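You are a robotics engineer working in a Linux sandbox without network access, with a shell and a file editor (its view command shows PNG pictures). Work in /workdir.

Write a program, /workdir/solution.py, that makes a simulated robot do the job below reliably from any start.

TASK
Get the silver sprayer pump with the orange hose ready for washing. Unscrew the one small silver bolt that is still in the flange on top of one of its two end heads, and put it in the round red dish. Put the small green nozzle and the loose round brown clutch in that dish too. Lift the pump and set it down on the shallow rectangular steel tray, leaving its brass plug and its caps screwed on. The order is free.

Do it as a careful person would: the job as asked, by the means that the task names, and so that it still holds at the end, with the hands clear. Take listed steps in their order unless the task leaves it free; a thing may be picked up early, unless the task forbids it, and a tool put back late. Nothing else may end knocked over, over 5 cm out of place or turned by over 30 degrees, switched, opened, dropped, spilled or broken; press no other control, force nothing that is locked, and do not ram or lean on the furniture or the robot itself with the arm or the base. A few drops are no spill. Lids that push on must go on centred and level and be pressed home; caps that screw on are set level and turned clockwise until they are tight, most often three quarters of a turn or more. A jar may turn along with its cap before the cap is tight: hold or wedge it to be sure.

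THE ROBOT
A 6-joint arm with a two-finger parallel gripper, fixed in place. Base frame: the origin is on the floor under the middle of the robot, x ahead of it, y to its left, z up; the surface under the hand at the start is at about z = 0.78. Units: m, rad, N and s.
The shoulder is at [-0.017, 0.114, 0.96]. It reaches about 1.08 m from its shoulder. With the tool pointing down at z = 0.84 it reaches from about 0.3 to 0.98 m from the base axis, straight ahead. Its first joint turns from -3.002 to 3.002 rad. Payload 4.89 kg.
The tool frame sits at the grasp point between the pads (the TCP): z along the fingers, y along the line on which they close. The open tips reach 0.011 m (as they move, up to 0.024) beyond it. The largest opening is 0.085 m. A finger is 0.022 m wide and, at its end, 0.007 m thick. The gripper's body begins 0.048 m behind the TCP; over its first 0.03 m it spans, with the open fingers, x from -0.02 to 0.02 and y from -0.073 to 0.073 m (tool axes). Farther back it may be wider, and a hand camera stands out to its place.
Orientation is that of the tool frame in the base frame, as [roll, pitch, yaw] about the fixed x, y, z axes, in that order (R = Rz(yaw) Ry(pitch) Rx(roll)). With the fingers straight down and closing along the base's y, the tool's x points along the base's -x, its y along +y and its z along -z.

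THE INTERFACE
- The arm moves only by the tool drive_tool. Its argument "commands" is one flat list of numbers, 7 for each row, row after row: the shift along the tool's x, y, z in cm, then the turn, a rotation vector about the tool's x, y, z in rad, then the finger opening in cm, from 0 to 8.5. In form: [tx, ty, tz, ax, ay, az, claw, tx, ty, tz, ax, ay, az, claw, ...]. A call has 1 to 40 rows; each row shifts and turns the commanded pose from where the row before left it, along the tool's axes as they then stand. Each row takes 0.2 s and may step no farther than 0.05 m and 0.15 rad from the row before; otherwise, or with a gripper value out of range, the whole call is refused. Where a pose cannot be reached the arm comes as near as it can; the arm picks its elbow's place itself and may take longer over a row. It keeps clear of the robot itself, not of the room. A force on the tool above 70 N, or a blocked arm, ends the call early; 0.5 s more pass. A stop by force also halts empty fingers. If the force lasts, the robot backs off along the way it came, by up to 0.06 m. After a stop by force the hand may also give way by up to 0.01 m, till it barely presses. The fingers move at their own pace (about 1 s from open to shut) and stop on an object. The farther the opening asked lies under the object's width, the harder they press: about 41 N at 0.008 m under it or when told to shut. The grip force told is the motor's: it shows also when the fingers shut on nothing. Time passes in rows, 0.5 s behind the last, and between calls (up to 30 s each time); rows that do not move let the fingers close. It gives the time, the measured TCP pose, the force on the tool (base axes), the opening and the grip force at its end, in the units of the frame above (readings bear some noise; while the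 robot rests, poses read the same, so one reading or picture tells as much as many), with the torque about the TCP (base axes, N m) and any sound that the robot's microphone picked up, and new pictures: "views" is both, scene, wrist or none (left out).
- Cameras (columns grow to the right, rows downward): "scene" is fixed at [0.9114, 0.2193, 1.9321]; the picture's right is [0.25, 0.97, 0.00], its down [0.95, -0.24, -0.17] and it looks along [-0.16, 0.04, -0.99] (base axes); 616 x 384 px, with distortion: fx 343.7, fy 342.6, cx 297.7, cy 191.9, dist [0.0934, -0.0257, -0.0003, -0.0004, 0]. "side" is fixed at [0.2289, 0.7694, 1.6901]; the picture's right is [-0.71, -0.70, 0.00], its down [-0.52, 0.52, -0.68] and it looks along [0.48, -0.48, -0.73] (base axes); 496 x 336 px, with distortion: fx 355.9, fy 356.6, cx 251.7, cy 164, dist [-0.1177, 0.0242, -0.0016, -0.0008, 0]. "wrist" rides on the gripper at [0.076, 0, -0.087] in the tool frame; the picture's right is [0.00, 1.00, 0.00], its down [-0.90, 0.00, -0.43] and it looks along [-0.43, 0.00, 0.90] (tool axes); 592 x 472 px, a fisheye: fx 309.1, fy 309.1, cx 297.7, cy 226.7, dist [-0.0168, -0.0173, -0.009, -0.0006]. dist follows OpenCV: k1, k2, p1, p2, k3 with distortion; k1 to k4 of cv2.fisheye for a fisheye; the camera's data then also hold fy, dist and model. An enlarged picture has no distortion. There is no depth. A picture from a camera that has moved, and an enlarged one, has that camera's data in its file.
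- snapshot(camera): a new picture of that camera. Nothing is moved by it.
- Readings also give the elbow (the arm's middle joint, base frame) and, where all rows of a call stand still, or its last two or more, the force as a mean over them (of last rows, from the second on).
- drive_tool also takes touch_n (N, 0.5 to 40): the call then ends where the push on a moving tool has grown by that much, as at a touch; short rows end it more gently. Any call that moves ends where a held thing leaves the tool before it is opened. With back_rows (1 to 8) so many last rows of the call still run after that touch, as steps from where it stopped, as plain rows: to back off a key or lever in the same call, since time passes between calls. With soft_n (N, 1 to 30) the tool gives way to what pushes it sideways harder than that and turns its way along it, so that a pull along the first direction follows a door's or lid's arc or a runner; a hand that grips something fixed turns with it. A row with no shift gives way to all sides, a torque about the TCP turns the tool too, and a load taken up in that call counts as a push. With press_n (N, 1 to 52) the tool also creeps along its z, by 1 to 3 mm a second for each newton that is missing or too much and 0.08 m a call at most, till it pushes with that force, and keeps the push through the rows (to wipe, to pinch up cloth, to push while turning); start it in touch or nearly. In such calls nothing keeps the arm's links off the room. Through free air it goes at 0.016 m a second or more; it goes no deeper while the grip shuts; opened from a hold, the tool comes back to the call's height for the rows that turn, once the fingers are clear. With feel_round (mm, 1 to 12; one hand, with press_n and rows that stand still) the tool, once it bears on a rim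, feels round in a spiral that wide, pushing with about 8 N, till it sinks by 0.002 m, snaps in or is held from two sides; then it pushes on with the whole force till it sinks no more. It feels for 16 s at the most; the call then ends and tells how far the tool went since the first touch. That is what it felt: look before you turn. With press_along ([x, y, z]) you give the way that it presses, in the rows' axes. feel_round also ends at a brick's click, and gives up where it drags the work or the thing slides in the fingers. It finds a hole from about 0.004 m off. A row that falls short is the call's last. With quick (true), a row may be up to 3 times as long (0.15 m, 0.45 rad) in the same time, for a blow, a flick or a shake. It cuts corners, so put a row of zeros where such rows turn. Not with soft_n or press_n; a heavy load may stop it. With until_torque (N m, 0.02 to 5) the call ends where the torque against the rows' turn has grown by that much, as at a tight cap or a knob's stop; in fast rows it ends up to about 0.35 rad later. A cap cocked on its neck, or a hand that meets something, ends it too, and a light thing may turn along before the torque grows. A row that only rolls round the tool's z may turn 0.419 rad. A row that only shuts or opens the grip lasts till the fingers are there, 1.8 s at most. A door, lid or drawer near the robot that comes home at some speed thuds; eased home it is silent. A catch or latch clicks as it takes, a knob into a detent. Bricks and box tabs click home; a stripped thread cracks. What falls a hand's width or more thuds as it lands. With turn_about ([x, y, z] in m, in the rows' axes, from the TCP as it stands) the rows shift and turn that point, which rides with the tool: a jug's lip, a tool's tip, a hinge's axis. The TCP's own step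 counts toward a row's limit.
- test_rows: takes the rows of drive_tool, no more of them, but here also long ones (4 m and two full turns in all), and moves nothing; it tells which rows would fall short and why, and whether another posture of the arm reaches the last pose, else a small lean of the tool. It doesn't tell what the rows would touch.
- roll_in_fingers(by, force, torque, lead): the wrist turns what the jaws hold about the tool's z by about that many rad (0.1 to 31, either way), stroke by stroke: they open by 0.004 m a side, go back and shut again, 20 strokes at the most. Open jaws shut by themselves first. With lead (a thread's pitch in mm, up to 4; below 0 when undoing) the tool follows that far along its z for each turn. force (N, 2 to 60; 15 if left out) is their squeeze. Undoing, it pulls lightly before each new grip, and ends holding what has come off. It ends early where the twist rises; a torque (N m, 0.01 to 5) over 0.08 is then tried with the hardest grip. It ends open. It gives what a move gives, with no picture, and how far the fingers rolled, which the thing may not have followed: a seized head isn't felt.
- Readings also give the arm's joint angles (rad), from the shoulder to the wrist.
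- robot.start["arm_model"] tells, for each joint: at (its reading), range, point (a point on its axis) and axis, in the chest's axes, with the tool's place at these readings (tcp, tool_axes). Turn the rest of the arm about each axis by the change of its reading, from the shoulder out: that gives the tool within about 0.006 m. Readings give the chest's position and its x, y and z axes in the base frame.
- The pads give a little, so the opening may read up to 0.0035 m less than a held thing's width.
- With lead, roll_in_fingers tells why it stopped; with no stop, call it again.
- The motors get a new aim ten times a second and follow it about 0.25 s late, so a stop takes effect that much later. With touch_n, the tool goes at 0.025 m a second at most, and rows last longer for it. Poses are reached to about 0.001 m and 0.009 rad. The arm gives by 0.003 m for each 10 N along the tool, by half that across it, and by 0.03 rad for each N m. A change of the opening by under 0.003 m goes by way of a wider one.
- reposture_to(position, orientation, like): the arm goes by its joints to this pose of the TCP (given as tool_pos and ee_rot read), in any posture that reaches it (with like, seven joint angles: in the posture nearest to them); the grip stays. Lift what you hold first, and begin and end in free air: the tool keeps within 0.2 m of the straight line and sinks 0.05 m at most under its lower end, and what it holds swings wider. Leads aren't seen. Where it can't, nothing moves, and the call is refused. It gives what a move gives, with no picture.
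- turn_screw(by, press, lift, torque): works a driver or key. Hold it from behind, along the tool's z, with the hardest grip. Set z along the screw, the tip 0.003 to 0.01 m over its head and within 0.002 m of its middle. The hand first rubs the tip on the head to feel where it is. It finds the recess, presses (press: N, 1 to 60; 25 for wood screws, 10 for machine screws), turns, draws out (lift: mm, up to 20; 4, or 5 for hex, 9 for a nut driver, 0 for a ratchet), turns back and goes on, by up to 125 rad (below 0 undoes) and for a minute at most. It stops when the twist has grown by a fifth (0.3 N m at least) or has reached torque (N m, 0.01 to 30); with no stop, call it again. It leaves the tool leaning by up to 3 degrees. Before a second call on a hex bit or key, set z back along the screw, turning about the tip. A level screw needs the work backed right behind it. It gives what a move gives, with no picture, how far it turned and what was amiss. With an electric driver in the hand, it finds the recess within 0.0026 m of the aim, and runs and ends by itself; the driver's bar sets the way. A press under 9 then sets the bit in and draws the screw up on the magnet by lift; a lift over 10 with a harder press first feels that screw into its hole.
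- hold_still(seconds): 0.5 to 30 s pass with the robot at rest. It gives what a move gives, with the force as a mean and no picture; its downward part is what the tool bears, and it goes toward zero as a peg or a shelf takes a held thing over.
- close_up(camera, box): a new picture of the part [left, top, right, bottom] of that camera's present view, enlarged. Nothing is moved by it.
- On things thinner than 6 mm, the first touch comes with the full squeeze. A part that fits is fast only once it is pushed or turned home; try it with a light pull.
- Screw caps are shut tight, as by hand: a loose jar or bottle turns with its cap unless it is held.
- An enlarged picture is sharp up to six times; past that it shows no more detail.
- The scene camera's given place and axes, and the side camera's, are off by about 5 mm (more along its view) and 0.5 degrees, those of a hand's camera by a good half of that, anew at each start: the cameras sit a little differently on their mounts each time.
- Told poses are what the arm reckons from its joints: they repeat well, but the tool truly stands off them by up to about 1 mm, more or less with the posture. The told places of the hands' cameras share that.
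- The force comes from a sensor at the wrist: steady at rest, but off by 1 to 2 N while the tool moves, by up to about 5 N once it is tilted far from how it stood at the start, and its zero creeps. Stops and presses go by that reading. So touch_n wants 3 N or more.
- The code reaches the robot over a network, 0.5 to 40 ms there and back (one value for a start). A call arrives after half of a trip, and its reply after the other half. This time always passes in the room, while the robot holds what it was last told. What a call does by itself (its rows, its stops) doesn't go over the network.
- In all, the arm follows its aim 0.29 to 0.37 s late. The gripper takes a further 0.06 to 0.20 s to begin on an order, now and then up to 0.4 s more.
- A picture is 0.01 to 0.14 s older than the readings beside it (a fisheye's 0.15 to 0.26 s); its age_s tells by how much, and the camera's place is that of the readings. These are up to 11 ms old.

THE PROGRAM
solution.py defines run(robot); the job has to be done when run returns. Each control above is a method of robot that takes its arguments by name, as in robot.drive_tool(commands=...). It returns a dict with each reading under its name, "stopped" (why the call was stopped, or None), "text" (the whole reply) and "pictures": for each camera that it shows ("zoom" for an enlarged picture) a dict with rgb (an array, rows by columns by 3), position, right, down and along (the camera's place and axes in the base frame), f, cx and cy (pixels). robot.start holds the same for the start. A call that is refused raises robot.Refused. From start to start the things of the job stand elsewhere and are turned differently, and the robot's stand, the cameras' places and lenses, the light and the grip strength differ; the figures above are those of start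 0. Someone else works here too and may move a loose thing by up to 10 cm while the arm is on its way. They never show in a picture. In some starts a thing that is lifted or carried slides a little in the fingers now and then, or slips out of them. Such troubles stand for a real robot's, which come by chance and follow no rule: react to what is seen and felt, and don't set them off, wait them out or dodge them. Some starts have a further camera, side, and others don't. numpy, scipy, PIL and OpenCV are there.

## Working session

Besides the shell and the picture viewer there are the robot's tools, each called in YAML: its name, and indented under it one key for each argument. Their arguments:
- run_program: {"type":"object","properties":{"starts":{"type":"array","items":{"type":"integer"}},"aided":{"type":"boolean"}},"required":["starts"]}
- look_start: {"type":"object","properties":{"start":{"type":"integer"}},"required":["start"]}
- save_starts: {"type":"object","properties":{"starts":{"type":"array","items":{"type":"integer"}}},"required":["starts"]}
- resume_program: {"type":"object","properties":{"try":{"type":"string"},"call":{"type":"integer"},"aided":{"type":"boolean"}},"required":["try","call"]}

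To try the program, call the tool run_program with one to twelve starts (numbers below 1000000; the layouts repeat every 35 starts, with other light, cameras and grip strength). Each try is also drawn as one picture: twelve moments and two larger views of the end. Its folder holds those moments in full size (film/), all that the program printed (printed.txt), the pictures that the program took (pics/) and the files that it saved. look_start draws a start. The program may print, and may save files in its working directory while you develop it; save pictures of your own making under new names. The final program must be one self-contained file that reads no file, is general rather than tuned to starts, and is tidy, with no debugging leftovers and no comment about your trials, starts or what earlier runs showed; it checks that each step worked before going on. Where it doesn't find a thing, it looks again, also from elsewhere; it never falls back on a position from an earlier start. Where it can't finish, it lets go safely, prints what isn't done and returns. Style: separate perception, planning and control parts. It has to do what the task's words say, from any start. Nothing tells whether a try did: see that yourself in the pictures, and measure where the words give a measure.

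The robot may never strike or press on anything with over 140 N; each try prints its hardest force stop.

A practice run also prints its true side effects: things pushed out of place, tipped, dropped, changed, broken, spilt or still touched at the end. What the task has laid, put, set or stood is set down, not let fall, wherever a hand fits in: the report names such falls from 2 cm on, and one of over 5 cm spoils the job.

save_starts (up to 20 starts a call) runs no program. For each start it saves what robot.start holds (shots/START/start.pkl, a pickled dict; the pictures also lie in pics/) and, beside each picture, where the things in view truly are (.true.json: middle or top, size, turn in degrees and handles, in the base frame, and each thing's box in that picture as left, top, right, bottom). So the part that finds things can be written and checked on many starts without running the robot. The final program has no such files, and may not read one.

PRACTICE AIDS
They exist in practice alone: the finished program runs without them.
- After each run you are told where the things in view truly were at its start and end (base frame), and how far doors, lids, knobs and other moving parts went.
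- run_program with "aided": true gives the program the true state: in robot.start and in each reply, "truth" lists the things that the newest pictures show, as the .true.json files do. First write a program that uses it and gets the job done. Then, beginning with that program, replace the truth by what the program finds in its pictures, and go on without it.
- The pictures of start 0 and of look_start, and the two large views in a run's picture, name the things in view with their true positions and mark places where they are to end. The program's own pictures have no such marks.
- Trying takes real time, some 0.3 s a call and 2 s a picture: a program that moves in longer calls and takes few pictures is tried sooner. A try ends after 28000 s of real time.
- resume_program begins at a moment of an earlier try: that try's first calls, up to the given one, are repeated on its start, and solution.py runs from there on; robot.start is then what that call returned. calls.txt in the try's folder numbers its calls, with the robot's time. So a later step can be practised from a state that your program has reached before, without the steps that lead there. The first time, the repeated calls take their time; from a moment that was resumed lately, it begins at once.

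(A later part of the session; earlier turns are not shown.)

```bash
cd /workdir && cat src/p2_perception.py
```

```text
# ======================================================================================
# Perception
# ======================================================================================

class View:
    """A picture together with its camera, corrected by a shift and a twist, and its colour balance."""

    def __init__(self, picture, shift=(0, 0, 0), twist=(0, 0, 0), balance=None):
        self.rgb = np.ascontiguousarray(picture["rgb"])
        self.position = np.array(picture["position"]) + shift
        self.axes = Rotation.from_rotvec(twist).apply([picture[axis] for axis in ("right", "down", "along")])
        self.focal = np.array([picture["f"], picture.get("fy") or picture["f"]])
        self.centre = np.array([picture["cx"], picture["cy"]])
        self.fisheye = picture.get("model") == "fisheye"
        self.radial = list(picture.get("dist", ()))[:4 if self.fisheye else 2]
        if balance is None:
            colours = self.rgb[::4, ::4].reshape(-1, 3).astype(np.float32)
            grey = np.median(colours[(colours.max(1) > 60) & (colours.max(1) < 250)], axis=0)
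            balance = grey.mean() / grey
        self.balance = balance

    def project(self, points):
        """The pixels of points; those far outside the lens's field get (-1000, -1000)."""
        local = (np.asarray(points) - self.position) @ self.axes.T
        off_axis = np.linalg.norm(local[..., :2], axis=-1, keepdims=True) + 1e-9
        angle = np.arctan2(off_axis, local[..., 2:])
        spread = angle if self.fisheye else np.tan(np.minimum(angle, 1.0))
        spread = spread * np.polyval([*self.radial[::-1], 1.0], spread ** 2)
        pixels = self.centre + self.focal * local[..., :2] / off_axis * spread
        return np.where(angle < 1.0, pixels, -1000.0)

    def grain(self, point):
        """The size of one pixel at a point."""
        return np.linalg.norm(point - self.position) / self.focal[0]

    def passes(self, target, point):
        """How far from a point, on its level, the line of sight to a target passes."""
        sight = target - self.position
        return apart(self.position + sight * (point[2] - self.position[2]) / sight[2], point)


class Plan:
    """What a view shows, redrawn as a square plan of one level. Cell [i, j] lies i steps
    along x and j steps along y from the corner."""

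    def __init__(self, view, centre, cells, step, blur=0.0):
        offsets = step * np.arange(-cells, cells + 1)
        self.points = centre + np.stack(np.meshgrid(offsets, offsets, 0.0, indexing="ij"), -1)[:, :, 0]
        pixels = view.project(self.points).astype(np.float32)
        self.seen = np.all((pixels >= 1) & (pixels <= np.array(view.rgb.shape[1::-1]) - 2), axis=-1)
        grain = view.grain(centre)
        source = cv2.GaussianBlur(view.rgb, (0, 0), max(0.3, 0.35 * step / grain))
        self.rgb = cv2.remap(source, pixels, None, cv2.INTER_LINEAR, borderMode=cv2.BORDER_REPLICATE)
        self.rgb = (self.rgb * view.balance).astype(np.float32)
        self.blur = max(0.7, 0.6 * grain / step, blur / step)
        self.step = step
        self.layers = {}

    def layer(self, name):
        """How strongly each cell shows a colour (by name) or an edge (by its direction's number)."""
        if name not in self.layers:
            self.layers[name] = np.where(self.seen, self.work_out(name), 0).astype(np.float32)
        return self.layers[name]

    def share(self, name, points):
        """The mean of a layer at these points."""
        cells = np.rint((np.asarray(points) - self.points[0, 0])[:, :2] / self.step).astype(int)
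        return float(self.layer(name)[tuple(np.clip(cells, 0, len(self.points) - 1).T)].mean())

    def work_out(self, name):
        """Computes a layer: up to one for a full match."""
        if name == "busy":
            return ramp(np.abs(self.edges), 0.3, 0.7)
        if name == "clutter":
            tint = np.log(self.rgb + 8) - np.log(self.rgb + 8).mean(axis=-1, keepdims=True)
            return np.maximum(self.layer("busy"), ramp(np.linalg.norm(tint, axis=-1), 0.25, 0.35))
        if name == "near clutter":
            dense = ramp(cv2.GaussianBlur(self.layer("clutter"), (0, 0), 12 * MM / self.step), 0.2, 0.35)
            return cv2.GaussianBlur(dense, (0, 0), 40 * MM / self.step)
        if not isinstance(name, str):
            twice = 2 * np.pi * name / DIRECTIONS
            return np.cos(twice) * self.edges.real + np.sin(twice) * self.edges.imag
        red, green, blue = np.moveaxis(self.rgb + 8, -1, 0)
        if name == "red":
            return ramp(1 - green / red, 0.3, 0.5) * ramp((green - blue) / (red - np.minimum(blue, red - 1)), 0.3, 0.15)
        if name == "orange":
            return ramp(1 - blue / red, 0.3, 0.5) * ramp((green - blue) / (red - np.minimum(blue, red - 1)), 0.15, 0.3)
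        if name == "green":
            return ramp(1 - red / green, 0.2, 0.45) * ramp(1 - blue / green, 0.1, 0.25)
        if name == "warm":
            return ramp(1 - blue / red, 0.03, 0.2)
        shade = np.log(red + green + blue)
        span, full = {"light": (8 * MM, 0.4), "ridge": (2 * MM, 0.12)}[name]
        return np.clip((shade - cv2.GaussianBlur(shade, (0, 0), span / self.step)) / full, -1, 1)

    @cached_property
    def edges(self):
        return edge_field(self.rgb, self.blur)


def edge_field(rgb, blur):
    """Edges as complex numbers: twice the direction across them, with a strength of up to one."""
    shade = cv2.GaussianBlur(np.log(rgb.astype(np.float32) + 20), (0, 0), blur)
    slope = (np.gradient(shade, axis=0) + 1j * np.gradient(shade, axis=1)) * 3 * blur
    energy = np.mean(np.abs(slope) ** 2, axis=-1).astype(np.float32)
    size = 2 * int(round(1.5 * blur)) + 1
    return np.mean(slope ** 2, axis=-1) / (cv2.dilate(energy, np.ones((size, size))) + 0.1 ** 2)


def ramp(value, zero, one):
    return np.clip((value - zero) / (one - zero), 0, 1)


DIRECTIONS = 16


@dataclass(frozen=True)
class Stroke:
    """Points of a thing, all at one height, where a layer should be high (or, with a
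    negative weight, low). Edge points also have the direction across their edge."""
    layer: str
    points: np.ndarray
    across: np.ndarray
    weight: float


def line(layer, height, corners, count, weight=1.0):
    """Points spread evenly along a line through corners; lengths are in mm."""
    corners = np.array(corners, float) @ [1, 1j]
    sides = np.diff(corners)
    ends = np.concatenate([[0], np.cumsum(np.abs(sides))])
    stations = (np.arange(count) + 0.5) / count * ends[-1]
    points = np.interp(stations, ends, corners)
    across = np.angle(sides[np.searchsorted(ends, stations) - 1]) + np.pi / 2
    return Stroke(layer, MM * np.column_stack([points.real, points.imag, np.full(count, height)]), across, weight)


def ring(layer, height, centre, radius, count, weight=1.0, arc=(0, 360)):
    angles = np.radians(np.linspace(*arc, 2 * count + 1))[1::2]
    points = np.array(centre) + radius * np.column_stack([np.cos(angles), np.sin(angles)])
    return Stroke(layer, MM * np.column_stack([points, np.full(count, height)]), angles, weight)


def box(left, right, low, high):
    return [(left, low), (right, low), (right, high), (left, high), (left, low)]


@dataclass(frozen=True)
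class Shape:
    """What a thing looks like from above. It is matched on grids from coarse to fine, at each of
    some heights above a guess, and counts as found with a score of at least sure."""
    name: str
    strokes: list
    coarse: float
    fine: float
    period: float = 2 * np.pi
    sure: float = 0.5
    heights: tuple = (0.0,)

    @cached_property
    def radius(self):
        return max(apart(stroke.points, (0, 0)).max() for stroke in self.strokes)

    @cached_property
    def middle(self):
        points = np.vstack([stroke.points for stroke in self.strokes])
        return (points.min(axis=0) + points.max(axis=0)) / 2


def match(views, shape, guess, reach, swing, step, count=1):
    """The best places for a shape within reach and swing of a guess, on a grid of this step."""
    cells, margin = int(np.ceil(reach / step)), int(shape.radius / step) + 2
    plans = {z: [Plan(view, guess.pos + z * UP, cells + margin, step, 1.5 * shape.fine) for view in views]
             for z in {stroke.points[0, 2] for stroke in shape.strokes}}

    @lru_cache(maxsize=None)
    def layer(z, name):
        return np.mean([plan.layer(name) for plan in plans[z]], axis=0)

    swing = min(swing, shape.period / 2)
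    angles = guess.angle + np.linspace(-swing, swing, 2 * int(np.ceil(swing * shape.radius / step / 1.5)) + 1)
    size = 2 * cells + 1
    best, best_angle = np.full((size, size), -np.inf, np.float32), np.zeros((size, size))
    for angle in angles:
        total = np.zeros((size, size), np.float32)
        for stroke in shape.strokes:
            z = stroke.points[0, 2]
            corners = margin + np.rint(turned(stroke.points, angle)[:, :2] / step).astype(int)
            directions = np.rint((stroke.across + angle) / np.pi * DIRECTIONS).astype(int) % DIRECTIONS
            part = np.zeros_like(total)
            for (i, j), direction in zip(corners.tolist(), directions.tolist()):
                part += layer(z, direction if stroke.layer == "edge" else stroke.layer)[i:i + size, j:j + size]
            total += part * np.float32(stroke.weight / len(corners))
        best_angle[total > best] = angle
        best = np.maximum(best, total)
    best /= sum(stroke.weight for stroke in shape.strokes if stroke.weight > 0)
    places = []
    for _ in range(count):
        i, j = np.unravel_index(np.argmax(best), best.shape)
        places.append(Place(guess.pos + step * np.array([i - cells, j - cells, 0]), best_angle[i, j],
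                            score=float(best[i, j])))
        best[max(0, i - margin):i + margin, max(0, j - margin):j + margin] = -np.inf
    return places


def refine(views, shape, place):
    """Sharpens a coarse match. The score is that of the first finer grid."""
    step, scores = shape.coarse, []
    while step > shape.fine:
        reach, step = (1.5 if scores else 2.5) * step, max(step / 2.5, shape.fine)
        place, = match(views, shape, place, reach, reach / shape.radius, step)
        scores.append(place.score)
    return replace(place, score=scores[0])


def locate(views, shape, guess, reach, swing=np.pi):
    """The best match near a guess, however poor, in one view or in a list of them."""
    views = views if isinstance(views, list) else [views]
    best, second = match(views, shape, guess, reach, swing, shape.coarse, count=2)
    places = [best, second] if second.score > 0.6 * best.score else [best]
    return max((refine(views, shape, place) for place in places), key=lambda place: place.score)


def fit_in_space(views, shape, guess, reach, swing, blur):
    """The place and tilt, within reach and swing of a guess, at which a shape's edges agree best with some views."""
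    strokes = [stroke for stroke in shape.strokes if stroke.layer == "edge"]
    points = np.vstack([stroke.points for stroke in strokes])
    along = np.array([heading(across + np.pi / 2) for stroke in strokes for across in stroke.across])
    weights = np.concatenate([np.full(len(stroke.points), stroke.weight / len(stroke.points)) for stroke in strokes])
    pivot = np.average(points, axis=0, weights=weights)
    dashes, centre = np.stack([points, points + MM * along]) - pivot, guess.point(pivot)
    angles = np.array([guess.angle, guess.lean, guess.roll])
    fields = [edge_field(view.rgb, max(0.7, blur / view.grain(centre))) for view in views]
    fields = [np.dstack([field.real, field.imag]).astype(np.float32) for field in fields]

    def mismatch(changes):
        axes = attitude(*(angles[:, None] + changes[3:]))
        placed = centre + changes[:3].T[:, None] + dashes[:, None] @ axes.transpose(0, 2, 1)
        agreement = []
        for view, field in zip(views, fields):
            start, end = view.project(placed).astype(np.float32)
            edges = cv2.remap(field, start, None, cv2.INTER_LINEAR) @ [1, 1j]
            agreement.append(-(edges * np.exp(-2j * np.angle((end - start) @ [1j, 1]))).real)
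        return -np.average(np.mean(agreement, axis=0), axis=-1, weights=weights)

    best = differential_evolution(mismatch, [(-reach, reach)] * 3 + [(-swing, swing)] * 3, popsize=20, maxiter=80,
                                  tol=0, mutation=(0.3, 0.8), recombination=0.9, seed=0, polish=False,
                                  vectorized=True, updating="deferred")
    angles += best.x[3:]
    return Place(centre + best.x[:3] - attitude(*angles) @ pivot, *angles, score=-best.fun)


def candidates(view, shape):
    """Likely places of a thing within the arm's reach in an overview, best first."""
    middle = view.position + view.axes[2] * (BENCH - view.position[2]) / view.axes[2, 2]
    middle = at_height((middle + view.position) / 2, BENCH)
    if view.grain(middle) > shape.coarse:
        return []
    places = match([view], shape, Place(middle), min(0.65, 0.8 * (view.position[2] - BENCH)), np.pi, shape.coarse, 3)
    places = sorted((refine([view], shape, place) for place in places), key=lambda place: -place.score)
    return [place for place in places if place.score > 0.7 * shape.sure and 0.3 < apart(place.pos, SHOULDER) < 1.2]


def fit_mount(sightings, pump, mount):
    """The hand camera's shift and twist on its mount, and the pump's place, that best explain
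    where the pump's ports were seen. A sighting is (tool axes, view, place seen, port)."""
    def misses(values):
        place = Place(pump.pos + (*values[:2], 0), pump.angle + values[2])
        errors = [(mount + values[3:]) / np.repeat([2.5 * MM, 0.005], 3)]
        for axes, view, seen, port in sightings:
            ray = Rotation.from_rotvec(axes @ values[6:]).apply(seen.pos + PORT_HEIGHT * UP - view.position)
            eye, target = view.position + axes @ values[3:6], place.point(port) + PORT_HEIGHT * UP
            errors.append((eye + ray * (target[2] - eye[2]) / ray[2] - target)[:2] / (0.2 * MM))
        return np.concatenate(errors)

    values = least_squares(misses, np.zeros(9), x_scale=1 * MM).x
    return mount + values[3:], Place(pump.pos + (*values[:2], 0), pump.angle + values[2], score=pump.score)


def stripe(view, spanner):
    """How much darker the middle of the spanner's shaft is than its ends. Only one face has a stripe."""
    def shade(*spans):
        points = spanner.point([(x, 0, 4.5 * MM) for span in spans for x in MM * np.arange(*span)])
        pixels = view.project(points).astype(np.float32)[None]
        return np.log(np.median(cv2.remap(view.rgb, pixels, None, cv2.INTER_LINEAR).sum(axis=-1)) + 30)

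    return shade((-16, -6), (-116, -111)) - shade((-100, -25))


def difference(before, after, slack, discount=0.0):
    """How far each cell of a plan differs from all within slack cells in an earlier one, whatever
    the exposure. With a discount, changes count for less where there was much to be seen."""
    was, now = np.log(before.rgb + 20), np.log(after.rgb + 20)
    now -= np.median(now - was, axis=(0, 1))
    near = np.ones((2 * slack + 1,) * 2)
    low, high = cv2.erode(was, near), cv2.dilate(was, near)
    beyond = np.maximum(now - high, low - now).max(axis=-1) - discount * (high - low).max(axis=-1)
    return cv2.GaussianBlur((beyond * (before.seen & after.seen)).clip(0), (0, 0), 2.5)


def floor_plan(view, dish):
    return Plan(view, dish.pos + 6 * MM * UP, 80, 1 * MM)


def lump_on_rim(view, dish):
    """The place, facing the dish's middle, of a pale or green thing that rests on the red rim, or else nothing."""
    angles, radii = np.radians(np.arange(360)), MM * np.arange(66, 80)
    points = dish.pos + DISH_RIM * UP + radii[:, None, None] * np.array([heading(angle) for angle in angles])
    green = np.log(cv2.remap(view.rgb[..., 1], view.project(points).astype(np.float32), None, cv2.INTER_LINEAR) + 20.0)
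    excess = (green - median_filter(green, (1, 31), mode="wrap")).clip(0)
    profile = gaussian_filter1d(excess[radii > 69.5 * MM].mean(axis=0), 2, mode="wrap")
    if profile.max() < 0.16:
        return None
    weights = excess ** 2 * (abs(wrap(angles - angles[profile.argmax()])) < 0.15)
    middle = np.average(points, axis=(0, 1), weights=weights)
    return Place(middle, bearing(dish.pos - middle), score=profile.max())


def area_changed(before, after):
    """The area in which two plans of the dish's floor differ."""
    inside = apart(after.points, after.points.mean(axis=(0, 1))) < 66 * MM
    return np.sum(difference(before, after, 1)[inside] > 0.19) * after.step ** 2


def newcomers(before, after, centre):
    """The middles of small patches that differ between two views from one pose, clearest first."""
    old, new = (Plan(view, centre + 5 * MM * UP, 200, 1 * MM) for view in (before, after))
    change = difference(old, new, 3, 0.3) * (apart(new.points, centre) < 0.2)
    count, labels = cv2.connectedComponents((change > 0.08).astype(np.uint8))
    patches = sorted((labels == label for label in range(1, count)), key=lambda patch: -change[patch].max())
    return [at_height(np.average(new.points[patch], axis=0, weights=change[patch]), BENCH)
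            for patch in patches if 10 < patch.sum() < 900]
```

```bash
cd /workdir && cat src/p2_scout.py src/p3_planning.py
```

```text
class Scout:
    """Takes pictures, finds things in them and remembers where it saw them last."""

    def __init__(self, robot, arm):
        self.robot, self.arm = robot, arm
        self.balance = View(robot.start["pictures"]["wrist"]).balance
        self.bench = Plan(View(robot.start["pictures"]["scene"]), at_height((0.7, 0.2), BENCH), 160, 4 * MM)
        self.mount = np.zeros(6)
        self.known = {}
        self.album = []

    def hand_view(self, picture):
        return View(picture, self.arm.axes @ self.mount[:3], self.arm.axes @ self.mount[3:], self.balance)

    def look(self):
        return self.hand_view(self.robot.snapshot(camera="wrist")["pictures"]["wrist"])

    def enlarge(self, view, point, radius):
        """The surroundings of a point in the present view, enlarged if that is worth while."""
        half, size = max(49, radius / view.grain(point)), np.array(view.rgb.shape[1::-1])
        if half > 0.35 * size.min():
            return view
        middle = np.clip(view.project(point), half, size - half)
        corners = [int(value) for value in (*(middle - half), *(middle + half))]
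        return self.hand_view(self.robot.close_up(camera="wrist", box=corners)["pictures"]["zoom"])

    def measure(self, view, shape, guess, reach=8 * MM, swing=0.3):
        """The exact place of a thing that should be close to a guess."""
        radius = shape.radius - apart(shape.middle, (0, 0)) + reach + 10 * MM
        close = self.enlarge(view, guess.point(shape.middle), radius)
        return max((locate(close, shape, guess.at(guess.pos[2] + height), reach, swing) for height in shape.heights),
                   key=lambda place: place.score)

    def inspect(self, shape, guess, turn):
        """Looks from above for a thing that may have been moved a little way from a guess."""
        for _ in range(3):
            self.arm.travel(viewpoint(guess.point(shape.middle), turn))
            view = self.look()
            place = locate(view, shape, guess, SHOVE)
            if apart(place.pos, guess.pos) < 0.05 or place.score < 0.6 * shape.sure:
                break
            guess = place
        return view, self.measure(view, shape, place)

    def guesses(self, shape):
        """Places to look at, each with the turn of the hand to look from."""
        if shape.name in self.known:
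            yield from ((self.known[shape.name], turn) for turn in ALL_ROUND)
        for pose in SURVEY:
            overview = View(self.robot.snapshot(camera="scene")["pictures"]["scene"])
            yield from ((guess, 0.0) for guess in candidates(overview, shape)[:1])
            self.arm.travel(pose)
            yield from ((guess, 0.0) for guess in candidates(self.look(), shape))

    def find(self, shape):
        """A view of a thing from above, and its place."""
        for guess, turn in self.guesses(shape):
            view, place = self.inspect(shape, guess.at(BENCH), turn)
            if place.score >= shape.sure:
                self.known[shape.name] = place
                return view, place
        raise Trouble(f"the {shape.name} is nowhere to be seen")

    def memorise(self, start, end):
        """Takes pictures along a way, against which anything that falls there will show up."""
        self.album = []
        for part, turn in ((0, 0.0), (0.5, 0.0), (1, 0.0), (1, 2.3), (0.5, 2.3), (0, 2.3)):
            spot = at_height(start + part * (end - start), BENCH)
            self.arm.travel(viewpoint(spot, turn), WIDEST)
            self.album.append((spot, turn, self.look()))

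    def fresh_lumps(self, shape, elsewhere):
        """Where a small thing was last seen, then what is new since those pictures, away from some spheres."""
        last = self.known[shape.name]
        if last.score >= shape.sure:
            yield last
        for spot, turn, before in sorted(self.album, key=lambda entry: apart(entry[0], last.pos) + 0.03 * entry[1]):
            self.arm.travel(viewpoint(spot, turn), WIDEST)
            view = self.look()
            lumps = [self.measure(view, shape, Place(guess), 5 * MM) for guess in newcomers(before, view, spot)[:4]
                     if apart(guess, last.pos) < 0.25
                     and all(view.passes(guess, centre) > radius for centre, radius in elsewhere)]
            yield from (lump for lump in lumps if lump.score >= shape.sure)

    def find_fallen(self, shape, elsewhere):
        """A view from above of a small thing that has fallen, and its place."""
        for guess in self.fresh_lumps(shape, elsewhere):
            self.arm.travel(viewpoint(guess.pos), WIDEST)
            view = self.look()
            place = self.measure(view, shape, guess)
            if place.score >= shape.sure:
                self.known[shape.name] = place
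                return view, place
        raise Trouble(f"the {shape.name} is nowhere to be seen")

    def look_all_round(self, point):
        views = []
        for turn in ALL_ROUND:
            self.arm.travel(viewpoint(point, turn), WIDEST)
            views.append(self.look())
        return views

    def spanner_on_edge(self):
        """A view and the place of a fallen spanner if it stands on its edge, or else nothing."""
        last = self.known[SPANNER.name]
        views = self.look_all_round(last.pos)
        edge, flat = (locate(views, shape, last, SHOVE) for shape in (SPANNER_EDGE, SPANNER))
        return (views[0], edge) if edge.score > max(flat.score, SPANNER_EDGE.sure) else None

    def size_up_pump(self):
        """Views of the pump from three sides, and its place and tilt."""
        pump = self.find(TILTED_PUMP)[1]
        views = self.look_all_round(pump.point(PUMP.middle * (1, 1, 0.5)))
        pump = fit_in_space(views, PUMP, pump, 20 * MM, 0.3, 2 * MM)
        if pump.score < TILTED_PUMP.sure:
            del self.known[PUMP.name]
            raise Trouble("the views of the pump do not agree")
        self.known[PUMP.name] = pump
        return views, pump

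    def sight_port(self, view, pump, port):
        close = self.enlarge(view, pump.point(port) + PORT_HEIGHT * UP, 35 * MM)
        seen = locate(close, PORT, Place(pump.point(port)), 10 * MM)
        if seen.score < PORT.sure:
            raise Trouble("a port of the pump is not where it was expected")
        return self.arm.axes, close, seen, port

    def study_flanges(self):
        """The pump's place and that of its bolt, whose x points away from the port beside it and
        whose score is below zero if all four holes look empty.
        Seeing that port from opposite sides also tells how the camera sits on its mount."""
        pump = self.find(PUMP)[1]
        self.arm.travel(viewpoint(pump.pos + PORT_HEIGHT * UP, pump.angle - bearing(pump.pos - SHOULDER)))
        view = self.look()
        sightings, holes = [self.sight_port(view, pump, port) for port in PORTS], []
        for _, close, seen, port in sightings:
            for side in (1, -1):
                hole = Place(seen.pos + side * HOLE_SPACING * heading(pump.angle))
                filled = locate(close, HEX_HEAD, hole, 4 * MM).score - locate(close, EMPTY_HOLE, hole, 2 * MM).score
                holes.append((filled, side, port))
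        filled, side, port = max(holes, key=lambda hole: hole[0])
        for turn in (np.pi / 2, -np.pi / 2):
            spot = at_height(pump.point(port), BENCH + 0.16)
            self.arm.travel(Pose(spot, natural(pump.angle + turn, spot)), WIDEST)
            sightings.append(self.sight_port(self.look(), pump, port))
        self.mount, pump = fit_mount(sightings, pump, self.mount)
        self.known[PUMP.name] = pump
        bolt = Place(pump.point(port + (side * HOLE_SPACING, 0, 0)), pump.angle + np.arccos(side), score=filled)
        return pump, replace(bolt, angle=natural(bolt.angle, bolt.pos))

    def flats(self, bolt):
        """The direction in which one flat of the bolt's head faces, as seen from here."""
        return self.measure(self.look(), HEX_HEAD, bolt, 2 * MM, np.pi).angle

    def look_at_flats(self, bolt):
        self.arm.travel(Pose(bolt.pos + 0.15 * UP, natural(bolt.angle - np.pi / 2, bolt.pos)), 0.05)
        return self.flats(bolt)


# ======================================================================================
# Planning
# ======================================================================================

CAMERA = np.array([0.076, 0.0, -0.087])
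WIDEST = 0.085
FINGER_HALF_WIDTH = 11 * MM
TRAVEL = BENCH + 0.22         # at this height the empty hand passes over everything on the bench
OVER_PUMP = BENCH + 0.105     # at this height the underside of a load passes over the pump,
OVER_RIMS = BENCH + 0.043     # at this one over the dish, the tray and loose tools,
OVER_SCREWS = BENCH + 0.0175  # and at this one over what lies flat
SHOVE = 0.13                  # a thing is sought this far round the place where it was

# Turns of the hand that show a thing from all sides, and poses that between them show the whole bench.
ALL_ROUND = (0.0, 2.3, -2.3)
SURVEY = [Pose(np.array([x, y, BENCH + 0.34]), yaw, lean) for x, y, yaw, lean in (
    (0.6, 0.3, 0.0, 0.1), (0.85, 0.1, 0.0, 0.25), (0.55, -0.1, -0.3, 0.1),
    (0.72, 0.5, 0.6, 0.25), (0.42, 0.5, 0.9, 0.0), (0.42, 0.15, 0.0, 0.0))]


@dataclass(frozen=True)
class Part:
    """How a thing is taken. A grip is the hand's yaw to it, the spot in the thing's own axes round
    which the fingers close, and a cost. The fingertips come down on something at the height of floor,
    or up to leeway above that. From just above the grip, a share of the thing may be hidden.
    Laid in the dish, it changes at least a patch of the dish's picture. Held is the range of openings
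    that show it to be in the fingers. The place of one that may be raised is taken from above only."""
    shape: Shape
    grips: list
    opening: float
    width: float
    held: tuple
    radius: float
    patch: float = 0.0
    floor: float = 0.0
    leeway: float = 8 * MM
    hidden: float = 0.3
    weight: float = 0.0
    lean: float = 0.0
    gently: bool = False
    small: bool = False
    raised: bool = False

    def fits(self, width):
        return self.held[0] <= width <= self.held[1]


def all_round(skew, *offsets):
    """Grips from every side; skew is what a radian away from square across the thing costs."""
    return [(turn, ahead * heading(turn), skew * abs(wrap(turn, np.pi)) + abs(ahead / (5.5 * MM)) ** 3)
            for turn in np.radians(range(0, 360, 10)) for ahead in (0.0, *offsets, *np.negative(offsets))]


def on_rim(part):
    """How a small part is taken off the dish's rim: along the rim, so that the fingers cannot pinch that."""
    grips = [(turn, (inward, 0, 0), abs(turn) + 50 * inward) for turn in (-0.3, 0, 0.3) for inward in (0, 6 * MM)]
    return replace(part, grips=grips, hidden=1.0, small=False, raised=True)


LOOSE_CLUTCH = Part(CLUTCH, all_round(0.3), opening=0.066, width=0.05, held=(0.04, 0.056),
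                    radius=26 * MM, patch=1200 * MM ** 2)
LOOSE_NOZZLE = Part(NOZZLE, all_round(1.5, 4 * MM, 7 * MM, 10 * MM), opening=0.026, width=0.009, held=(0.004, 0.021),
                    radius=9 * MM, patch=60 * MM ** 2, gently=True, small=True)
LOOSE_BOLT = Part(FALLEN_BOLT, all_round(0.0, 4 * MM, 7 * MM, 10 * MM), opening=0.028, width=0.01, held=(0.003, 0.02),
                  radius=9 * MM, patch=12 * MM ** 2, gently=True, small=True, raised=True)
LOOSE_SPANNER = Part(SPANNER, [(np.pi, (-0.058 + 0.01 * step, 0, 0), 0.3 * step) for step in range(3)],
                     opening=0.024, width=0.008, held=(0.005, 0.011), radius=11 * MM, hidden=0.5, gently=True)
RING = np.array([-129, 0, 4]) * MM
SPANNER_RING = replace(LOOSE_SPANNER, grips=[(np.pi, RING + (5 * MM, 0, 0), 0.0)],
                       opening=0.032, width=0.018, held=(0.013, 0.021), lean=-0.35, gently=False)
UPRIGHT_SPANNER = Part(SPANNER_EDGE, [(turn, (along, side, 0), 10 * abs(along)) for turn in (0, np.pi)
                                      for along in (-0.03, 0, 0.03) for side in (-0.02, 0.02)],
                       opening=0.0, width=0.0, held=(0, 0), radius=11 * MM, floor=9 * MM)
EMPTY_TRAY = Part(TRAY_RIM, [(turn, (0, side, 0), 0.0) for turn in (0, np.pi) for side in (-0.064, 0.064)],
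                  opening=0.03, width=0.004, held=(-0.001, 0.012), radius=0.115, floor=2 * MM)
WHOLE_PUMP = Part(PUMP, [(0.0, (-0.023, 0, 0), 0.0), (np.pi, (-0.023, 0, 0), 3.0)],
                  opening=WIDEST, width=0.079, held=(0.074, 0.082), radius=0.15, floor=63 * MM, weight=22.0)

# Upright columns that enclose the pump: x, y, radius, height.
PUMP_COLUMNS = MM * np.array([
    (0, 0, 55, 91), (-57, 20, 28, 85), (-57, -38, 28, 85), (-105, 25, 26, 90), (-105, -25, 26, 90),
    (0, 70, 30, 80), (0, -70, 30, 80), (0, 122, 32, 85), (0, -122, 32, 85), (-40, 88, 18, 65),
    (-40, -88, 18, 65), (-45, -114, 12, 48), (-70, -100, 12, 48), (-97, -82, 15, 52)])
NOTHING = np.zeros((0, 4))


def pump_columns(pump):
    columns = PUMP_COLUMNS.copy()
    columns[:, :2] = pump.point(columns[:, :3] * (1, 1, 0))[:, :2]
    columns[:, 3] += pump.pos[2]
    return columns


def dish_column(dish):
    return np.array([[*dish.pos[:2], 81 * MM, BENCH + DISH_RIM]])


def clearance(points, columns):
    """The smallest gap between points and columns, sideways or above."""
    sideways = apart(points[:, None], columns) - columns[:, 2]
    return np.maximum(sideways, points[:, None, 2] - columns[:, 3]).min(initial=1.0)


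def fingertip(opening):
    """How far the fingertips reach beyond the grasp point."""
    return np.interp(opening, MM * np.array([15, 30, 40, 50, 60, 70, 85]),
                     MM * np.array([24.4, 23.5, 22.5, 20.9, 18.7, 16.1, 10.8]))


def hand_points(pose, opening):
    """Points on the underside of the fingers, their links, the gripper's body and the camera."""
    half, tip = opening / 2, fingertip(opening)
    corners = [(11 * MM, half, tip), (11 * MM, half + 8 * MM, tip), (14 * MM, half + 16 * MM, tip - 0.035),
               (20 * MM, max(half + 0.031, 0.05), -0.045), (38 * MM, 0.045, -0.078), (38 * MM, 0.0, -0.078)]
    points = [(x * sx, y * sy, z) for x, y, z in corners for sx in (-1, 0, 1) for sy in (-1, 1)]
    points += [CAMERA + (x, y, 0.015) for x in (-0.02, 0.02) for y in (-0.025, 0, 0.025)]
    return pose.point(points)


def natural(yaw, point):
    """The same yaw, counted so that the last joint stays within its range at this point."""
    middle = bearing(point - SHOULDER) - 0.2
    return middle + wrap(yaw - middle)


def forearm_end(pose):
    """Where the forearm meets the wrist."""
    along = pose.rotation[:, 2]
    wrist = pose.pos - 0.242 * along
    left = heading(bearing(wrist - SHOULDER) + np.arccos(0.134 / max(apart(wrist, SHOULDER), 0.134)))
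    inward = np.cross(left, along)
    return wrist + 0.1 * inward / np.linalg.norm(inward) - 0.134 * left


def stretch(pose):
    """How far the upper arm and forearm must span together, as a share of what they safely can."""
    return np.linalg.norm(forearm_end(pose) - SHOULDER) / 0.81


def forearm_risk(pose, target):
    """From 0 to 1: how far the forearm both sinks to the height of the tall things on the
    bench and strays from the open line between the robot and its target."""
    end = forearm_end(pose)
    astray = abs((end - target) @ heading(bearing(target - SHOULDER) + np.pi / 2))
    return ramp(end[2], BENCH + 0.255, BENCH + 0.235) * ramp(astray, 0.045, 0.085)


def reachable(pose):
    return (stretch(pose) <= 1 and apart(pose.pos, SHOULDER) > 0.27
            and abs(pose.yaw - bearing(pose.pos - SHOULDER) + 0.2) < 2.9)


def pulled_in(pose):
    """The pose, brought toward the robot as far as the arm's length demands."""
    while stretch(pose) > 1.003:
        pose = pose.moved(-2 * MM * heading(bearing(pose.pos - SHOULDER)))
    return pose


def leans(point, yaw, most):
    """Growing leans that carry the fingers away from the robot."""
    return np.copysign(np.arange(0, most, 0.025), np.cos(yaw - bearing(point - SHOULDER)))


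def viewpoint(point, turn=0.0):
    """A pose from which the hand's camera sees a point from above, clear of the fingers."""
    yaw = natural(bearing(point - SHOULDER) + turn, point)
    for lean in leans(point, yaw, 0.6):
        eye = Pose(np.zeros(3), yaw, lean).point(CAMERA)
        ahead = np.tan(lean + 0.2) * (TRAVEL + eye[2] - point[2])
        pose = Pose(at_height(point - eye - ahead * heading(yaw), TRAVEL), yaw, lean)
        if stretch(pose) <= 1:
            break
    return pose


def reach_for(spot, yaw, width, tips, least=0.0, most=0.7):
    """The most upright pose with the fingertips round a spot and their lowest corner at a height."""
    depth, yaw = fingertip(width), natural(yaw, spot)
    for lean in least + leans(spot, yaw, most - abs(least)):
        pose = Pose.placing((0, 0, depth - 3 * MM), spot, yaw, lean)
        pose = pose.at(tips + depth * np.cos(lean) + FINGER_HALF_WIDTH * abs(np.sin(lean)))
        if reachable(pose) and reachable(pose.moved(0.04 * UP)):
            return pose
    return None


def likeness(pose, other):
    """From 0 to 1: how nearly two grips put the fingers in the same places."""
    return ramp(apart(pose.pos, other.pos), 40 * MM, 0) * ramp(abs(wrap(pose.yaw - other.yaw, np.pi)), 0.9, 0.2)


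def plan_grasp(part, place, view, columns, failed=()):
    """The grip whose fingers land on the plainest ground, with the hand clear of tall things,
    and which is unlike those that have failed."""
    ground = Plan(view, place.pos, 130, 1 * MM)
    landing = [(x, side * y, 0) for x in np.linspace(-0.013, 0.013, 9) for side in (-1, 1)
               for y in np.linspace(part.width / 2 + 5 * MM, part.opening / 2 + 10 * MM, 6)]
    choices = []
    for turn, own, cost in part.grips:
        spot = place.point(own)
        pose = reach_for(spot, place.angle + turn, part.width, place.pos[2] + part.floor, part.lean)
        gap = clearance(hand_points(pose, part.opening), columns) if pose else -1
        if gap > 0:
            cost += 6 * ground.share("clutter", spot + turned(landing, pose.yaw)) + 3 * ramp(gap, 15 * MM, 0)
            cost += sum(likeness(pose, other) for other in failed)
            cost += 2 * abs(pose.lean) + 8 * forearm_risk(pose, spot) + 0.1 * abs(pose.yaw - bearing(spot))
            choices.append((cost, pose))
    if not choices:
        raise Trouble(f"the hand cannot get at the {part.shape.name}")
    return min(choices, key=lambda choice: choice[0])[1]


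def plan_release(part, dish, floor, columns):
    """Where to let a part go in the dish: on bare floor if there is any, with the fingertips
    just above the screws that lie there. The forearm runs to the right of the hand, so a hand
    that has to lean does so toward the right, which keeps the forearm in line with the dish."""
    radial, room = bearing(dish.pos - SHOULDER), 56 * MM - part.radius
    grid = np.array([(x, y, 0) for x in np.linspace(-1, 1, 15) for y in np.linspace(-1, 1, 15) if x * x + y * y <= 1])
    choices = []
    for spot in dish.pos + room * grid:
        cover = 1 - floor.share("red", spot + (part.radius + 3 * MM) * grid) if floor else 0
        crowding = ramp(clearance(at_height(spot, BENCH)[None], columns) - part.radius, 6 * MM, -part.radius)
        for turn in (-0.7, -0.35):
            pose = reach_for(spot, radial + turn, part.width, OVER_SCREWS, most=0.58)
            if pose:
                squeeze = ramp(clearance(hand_points(pose, part.width + 0.01), columns), 4 * MM, -4 * MM)
                strain = 2 * max(0.0, pose.lean - 0.2) + 8 * forearm_risk(pose, dish.pos)
                choices.append((cover + 3 * crowding + squeeze + strain + 0.2 * apart(spot, dish.pos) / room, pose))
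    if not choices:
        raise Trouble("the dish is out of reach")
    return min(choices, key=lambda choice: choice[0])[1]


def plan_way(start, dish, bench):
    """A bend and a gate beside the dish, by which the way to it runs over the most open ground.
    The gate is on the robot's side, where the hand can pick up what may fall there."""
    def cost(way):
        going = sum(apart(first, last) * (0.1 + bench.share("near clutter", np.linspace(first, last, 20)))
                    for first, last in pairwise([start, *way, dish.pos]))
        return going + 0.1 * ramp(apart(way[1], SHOULDER), 0.87, 0.97)

    gates = [dish.pos - 0.11 * heading(bearing(dish.pos - SHOULDER) + turn) for turn in np.linspace(-1, 1, 9)]
    return min(((start + ahead * (gate - start) + aside * turned(gate - start, np.pi / 2), gate) for gate in gates
                for ahead in (0.4, 0.6, 0.8) for aside in np.linspace(-0.3, 0.3, 11)), key=cost)


def plan_route(start, end, dish, part, hang, columns, bench):
    """Poses that carry a part to a pose over the dish, as low as the things in the way allow."""
    bend, gate = (Pose.placing((0, 0, hang), point, end.yaw, share * end.lean)
                  for point, share in zip(plan_way(start.point((0, 0, hang)), dish, bench), (0.5, 1)))
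    poses = [first.toward(last, share).at(OVER_SCREWS + hang) for first, last in pairwise((start, bend, gate, end))
             for share in np.linspace(0, 1, int(apart(first.pos, last.pos) / 0.03) + 2)]

    def height(pose):
        load = pose.point([(part.radius * x, part.radius * y, hang) for x, y in ((1, 0), (-1, 0), (0, 1), (0, -1))])
        if clearance(np.vstack([hand_points(pose, part.width), load]), columns) < 15 * MM:
            return OVER_PUMP + hang
        crowded = bench.share("near clutter", load) > 0.2 or apart(load, dish.pos).min() < 0.09
        return end.pos[2] if crowded else pose.pos[2]

    return [pose.at(z) for pose, z in zip(poses, maximum_filter1d([height(pose) for pose in poses], 3))]


def plan_drag(part, place, view, columns):
    """A pose of the shut fingers on a small thing, and the shift that takes it to the plainest ground."""
    ground = Plan(view, place.pos, 60, 1 * MM)
    lane = [(x, y, 0) for x in np.linspace(0.01, 0.05, 9) for y in np.linspace(-0.015, 0.015, 7)]
    way = min(np.radians(range(0, 360, 15)), key=lambda way: ground.share("clutter", place.pos + turned(lane, way)))
    fingertips = replace(part, grips=[(0, (0, 0, 0), 0.0), (np.pi, (0, 0, 0), 0.0)], opening=0.0, width=0.0)
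    return plan_grasp(fingertips, replace(place, angle=way), view, columns), 22 * MM * heading(way)


def drawing_out(spanner, grasp, columns):
    """The shortest shift along itself that gets the spanner out from under whatever overhangs it."""
    body, hand = spanner.point([(x, 0, 0) for x in np.linspace(-0.14, 0, 15)]), hand_points(grasp, 10 * MM)
    shifts = [np.zeros(3)]
    for way in (heading(spanner.angle), -heading(spanner.angle)):
        shifts += takewhile(lambda shift: clearance(hand + shift, columns) > 0, np.outer(np.arange(1, 12) / 100, way))
    return min(shifts, key=lambda shift: np.linalg.norm(shift) - 20 * min(clearance(body + shift, columns), 20 * MM))


def passing_height(start, end, radius, columns):
    """How high the underside of a load must be on the straight way between two points."""
    way = np.linspace(at_height(start, BENCH), at_height(end, BENCH), 30)
    return OVER_RIMS if clearance(way, columns) > radius else OVER_PUMP


def plan_turning_over(ring, site):
    """Poses that stand the spanner on its jaw and then lay it over, backward along a site's x.
    Dragged a little, the jaw stays behind, and the ring (given in tool axes) swivels between the pads."""
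    length, yaw, angles = 138 * MM, natural(site.angle, site.pos), [0.0, 0.0, *np.linspace(0.05, 1.5, 12)]
    drags = [0.0, 15 * MM, *(30 * MM + 10 * MM * angle for angle in angles[2:])]
    spots = [(-drag - length * np.sin(angle), 0, length * np.cos(angle) + RING[2] * np.sin(angle))
             for drag, angle in zip(drags, angles)]
    return [Pose.placing(ring, site.point(spot), yaw, 1.35 * ramp(angle, 1.45, 0.45))
            for spot, angle in zip(spots, angles)]


# The bolt's head sits a little off the middle of the pads, to keep them clear of the port.
PIVOT = np.array([3 * MM, 0.0, 0.0])
PITCH, BOLT_LENGTH, OFF_THE_HEAD = 1 * MM, 13 * MM, 16 * MM
SIXTH = np.pi / 3


def on_bolt(bolt, turn, height):
    return Pose.placing(PIVOT, at_height(bolt.pos, height), bolt.angle + turn)


def square_on(bolt, flats, least):
    """The first turn of the hand, from the least one on, that lays the pads on two flats."""
    return least + (flats - SIXTH / 2 - bolt.angle - least) % SIXTH


def stroke(bolt, height, before, start, end):
    """Rows that open the fingers, go back from one turn to the start, and twist the head to the end."""
    def swing(first, last, opening):
        turns = np.linspace(first, last, int(np.ceil(abs(last - first) / 0.27)) + 1)
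        return [(on_bolt(bolt, turn, height), opening) for turn in (*turns, last, last)]

    return swing(before, start, OFF_THE_HEAD) + swing(start, end, 0.0)


def spanner_line(pump, bolt, flats, sweep):
    """The direction in which to push the spanner's jaw onto the head, so that the handle sweeps
    beyond the pump's end, rather on the side away from the port."""
    outward = heading(pump.angle + np.pi / 2) * np.sign(pump.own(bolt.pos)[1]) + 0.27 * heading(bolt.angle)
    middle = bearing(-outward) - sweep / 2
    return middle + wrap(flats + np.pi / 2 - middle, SIXTH)


TRAY_FLOOR = BENCH + 1 * MM
PUMP_LIFTED = BENCH + 42 * MM
PUMP_OFFSET = 37 * MM  # the pump fits between the tray's ends within about 3 mm of this


def plan_setting(pump, tray, outer, offset):
    """Where the pump stands in the tray: its feet lengthwise on the floor, its heads over the sides,
    its origin ahead of the tray's by an offset, and its outer point (in its own axes) away from the robot."""
    angle = max((tray.angle, tray.angle + np.pi), key=lambda angle: turned(outer, angle) @ (tray.pos - SHOULDER))
    return Place(at_height(tray.pos, TRAY_FLOOR) + offset * heading(angle), pump.angle + wrap(angle - pump.angle))


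def propped_up(pump):
    """Whether the pump rests on something higher than the tray's floor."""
    return pump.tilt > 0.06 or pump.pos[2] > TRAY_FLOOR + 3 * MM


def stands_in_tray(pump, goal):
    """This close to its goal, the pump can be level and low only with all its feet inside the rim."""
    return not propped_up(pump) and apart(pump.pos, goal.pos) < 0.038 and abs(pump.angle - goal.angle) < 0.35


def plan_approach(start, goal):
    """Places at which the pump is lifted, drawn out lengthwise from among its neighbours, and
    beside its goal, where the hand's camera sees the tray past it."""
    lifted = Place(at_height(start.pos, PUMP_LIFTED), start.angle)
    sides = [Place(goal.point((0.03, side * 0.17, 0)), goal.angle).at(PUMP_LIFTED) for side in (1, -1)]
    beside = max(sides, key=lambda place: apart(place.pos, SHOULDER))
    drawn = Place(lifted.point((0, np.clip(lifted.own(beside.pos)[1], -0.08, 0.08), 0)), start.angle)
    return [lifted, drawn, beside]


def out_of_place(place, home, period=2 * np.pi):
    return apart(place.pos, home.pos) > 0.03 or abs(wrap(place.angle - home.angle, period)) > 0.25
```

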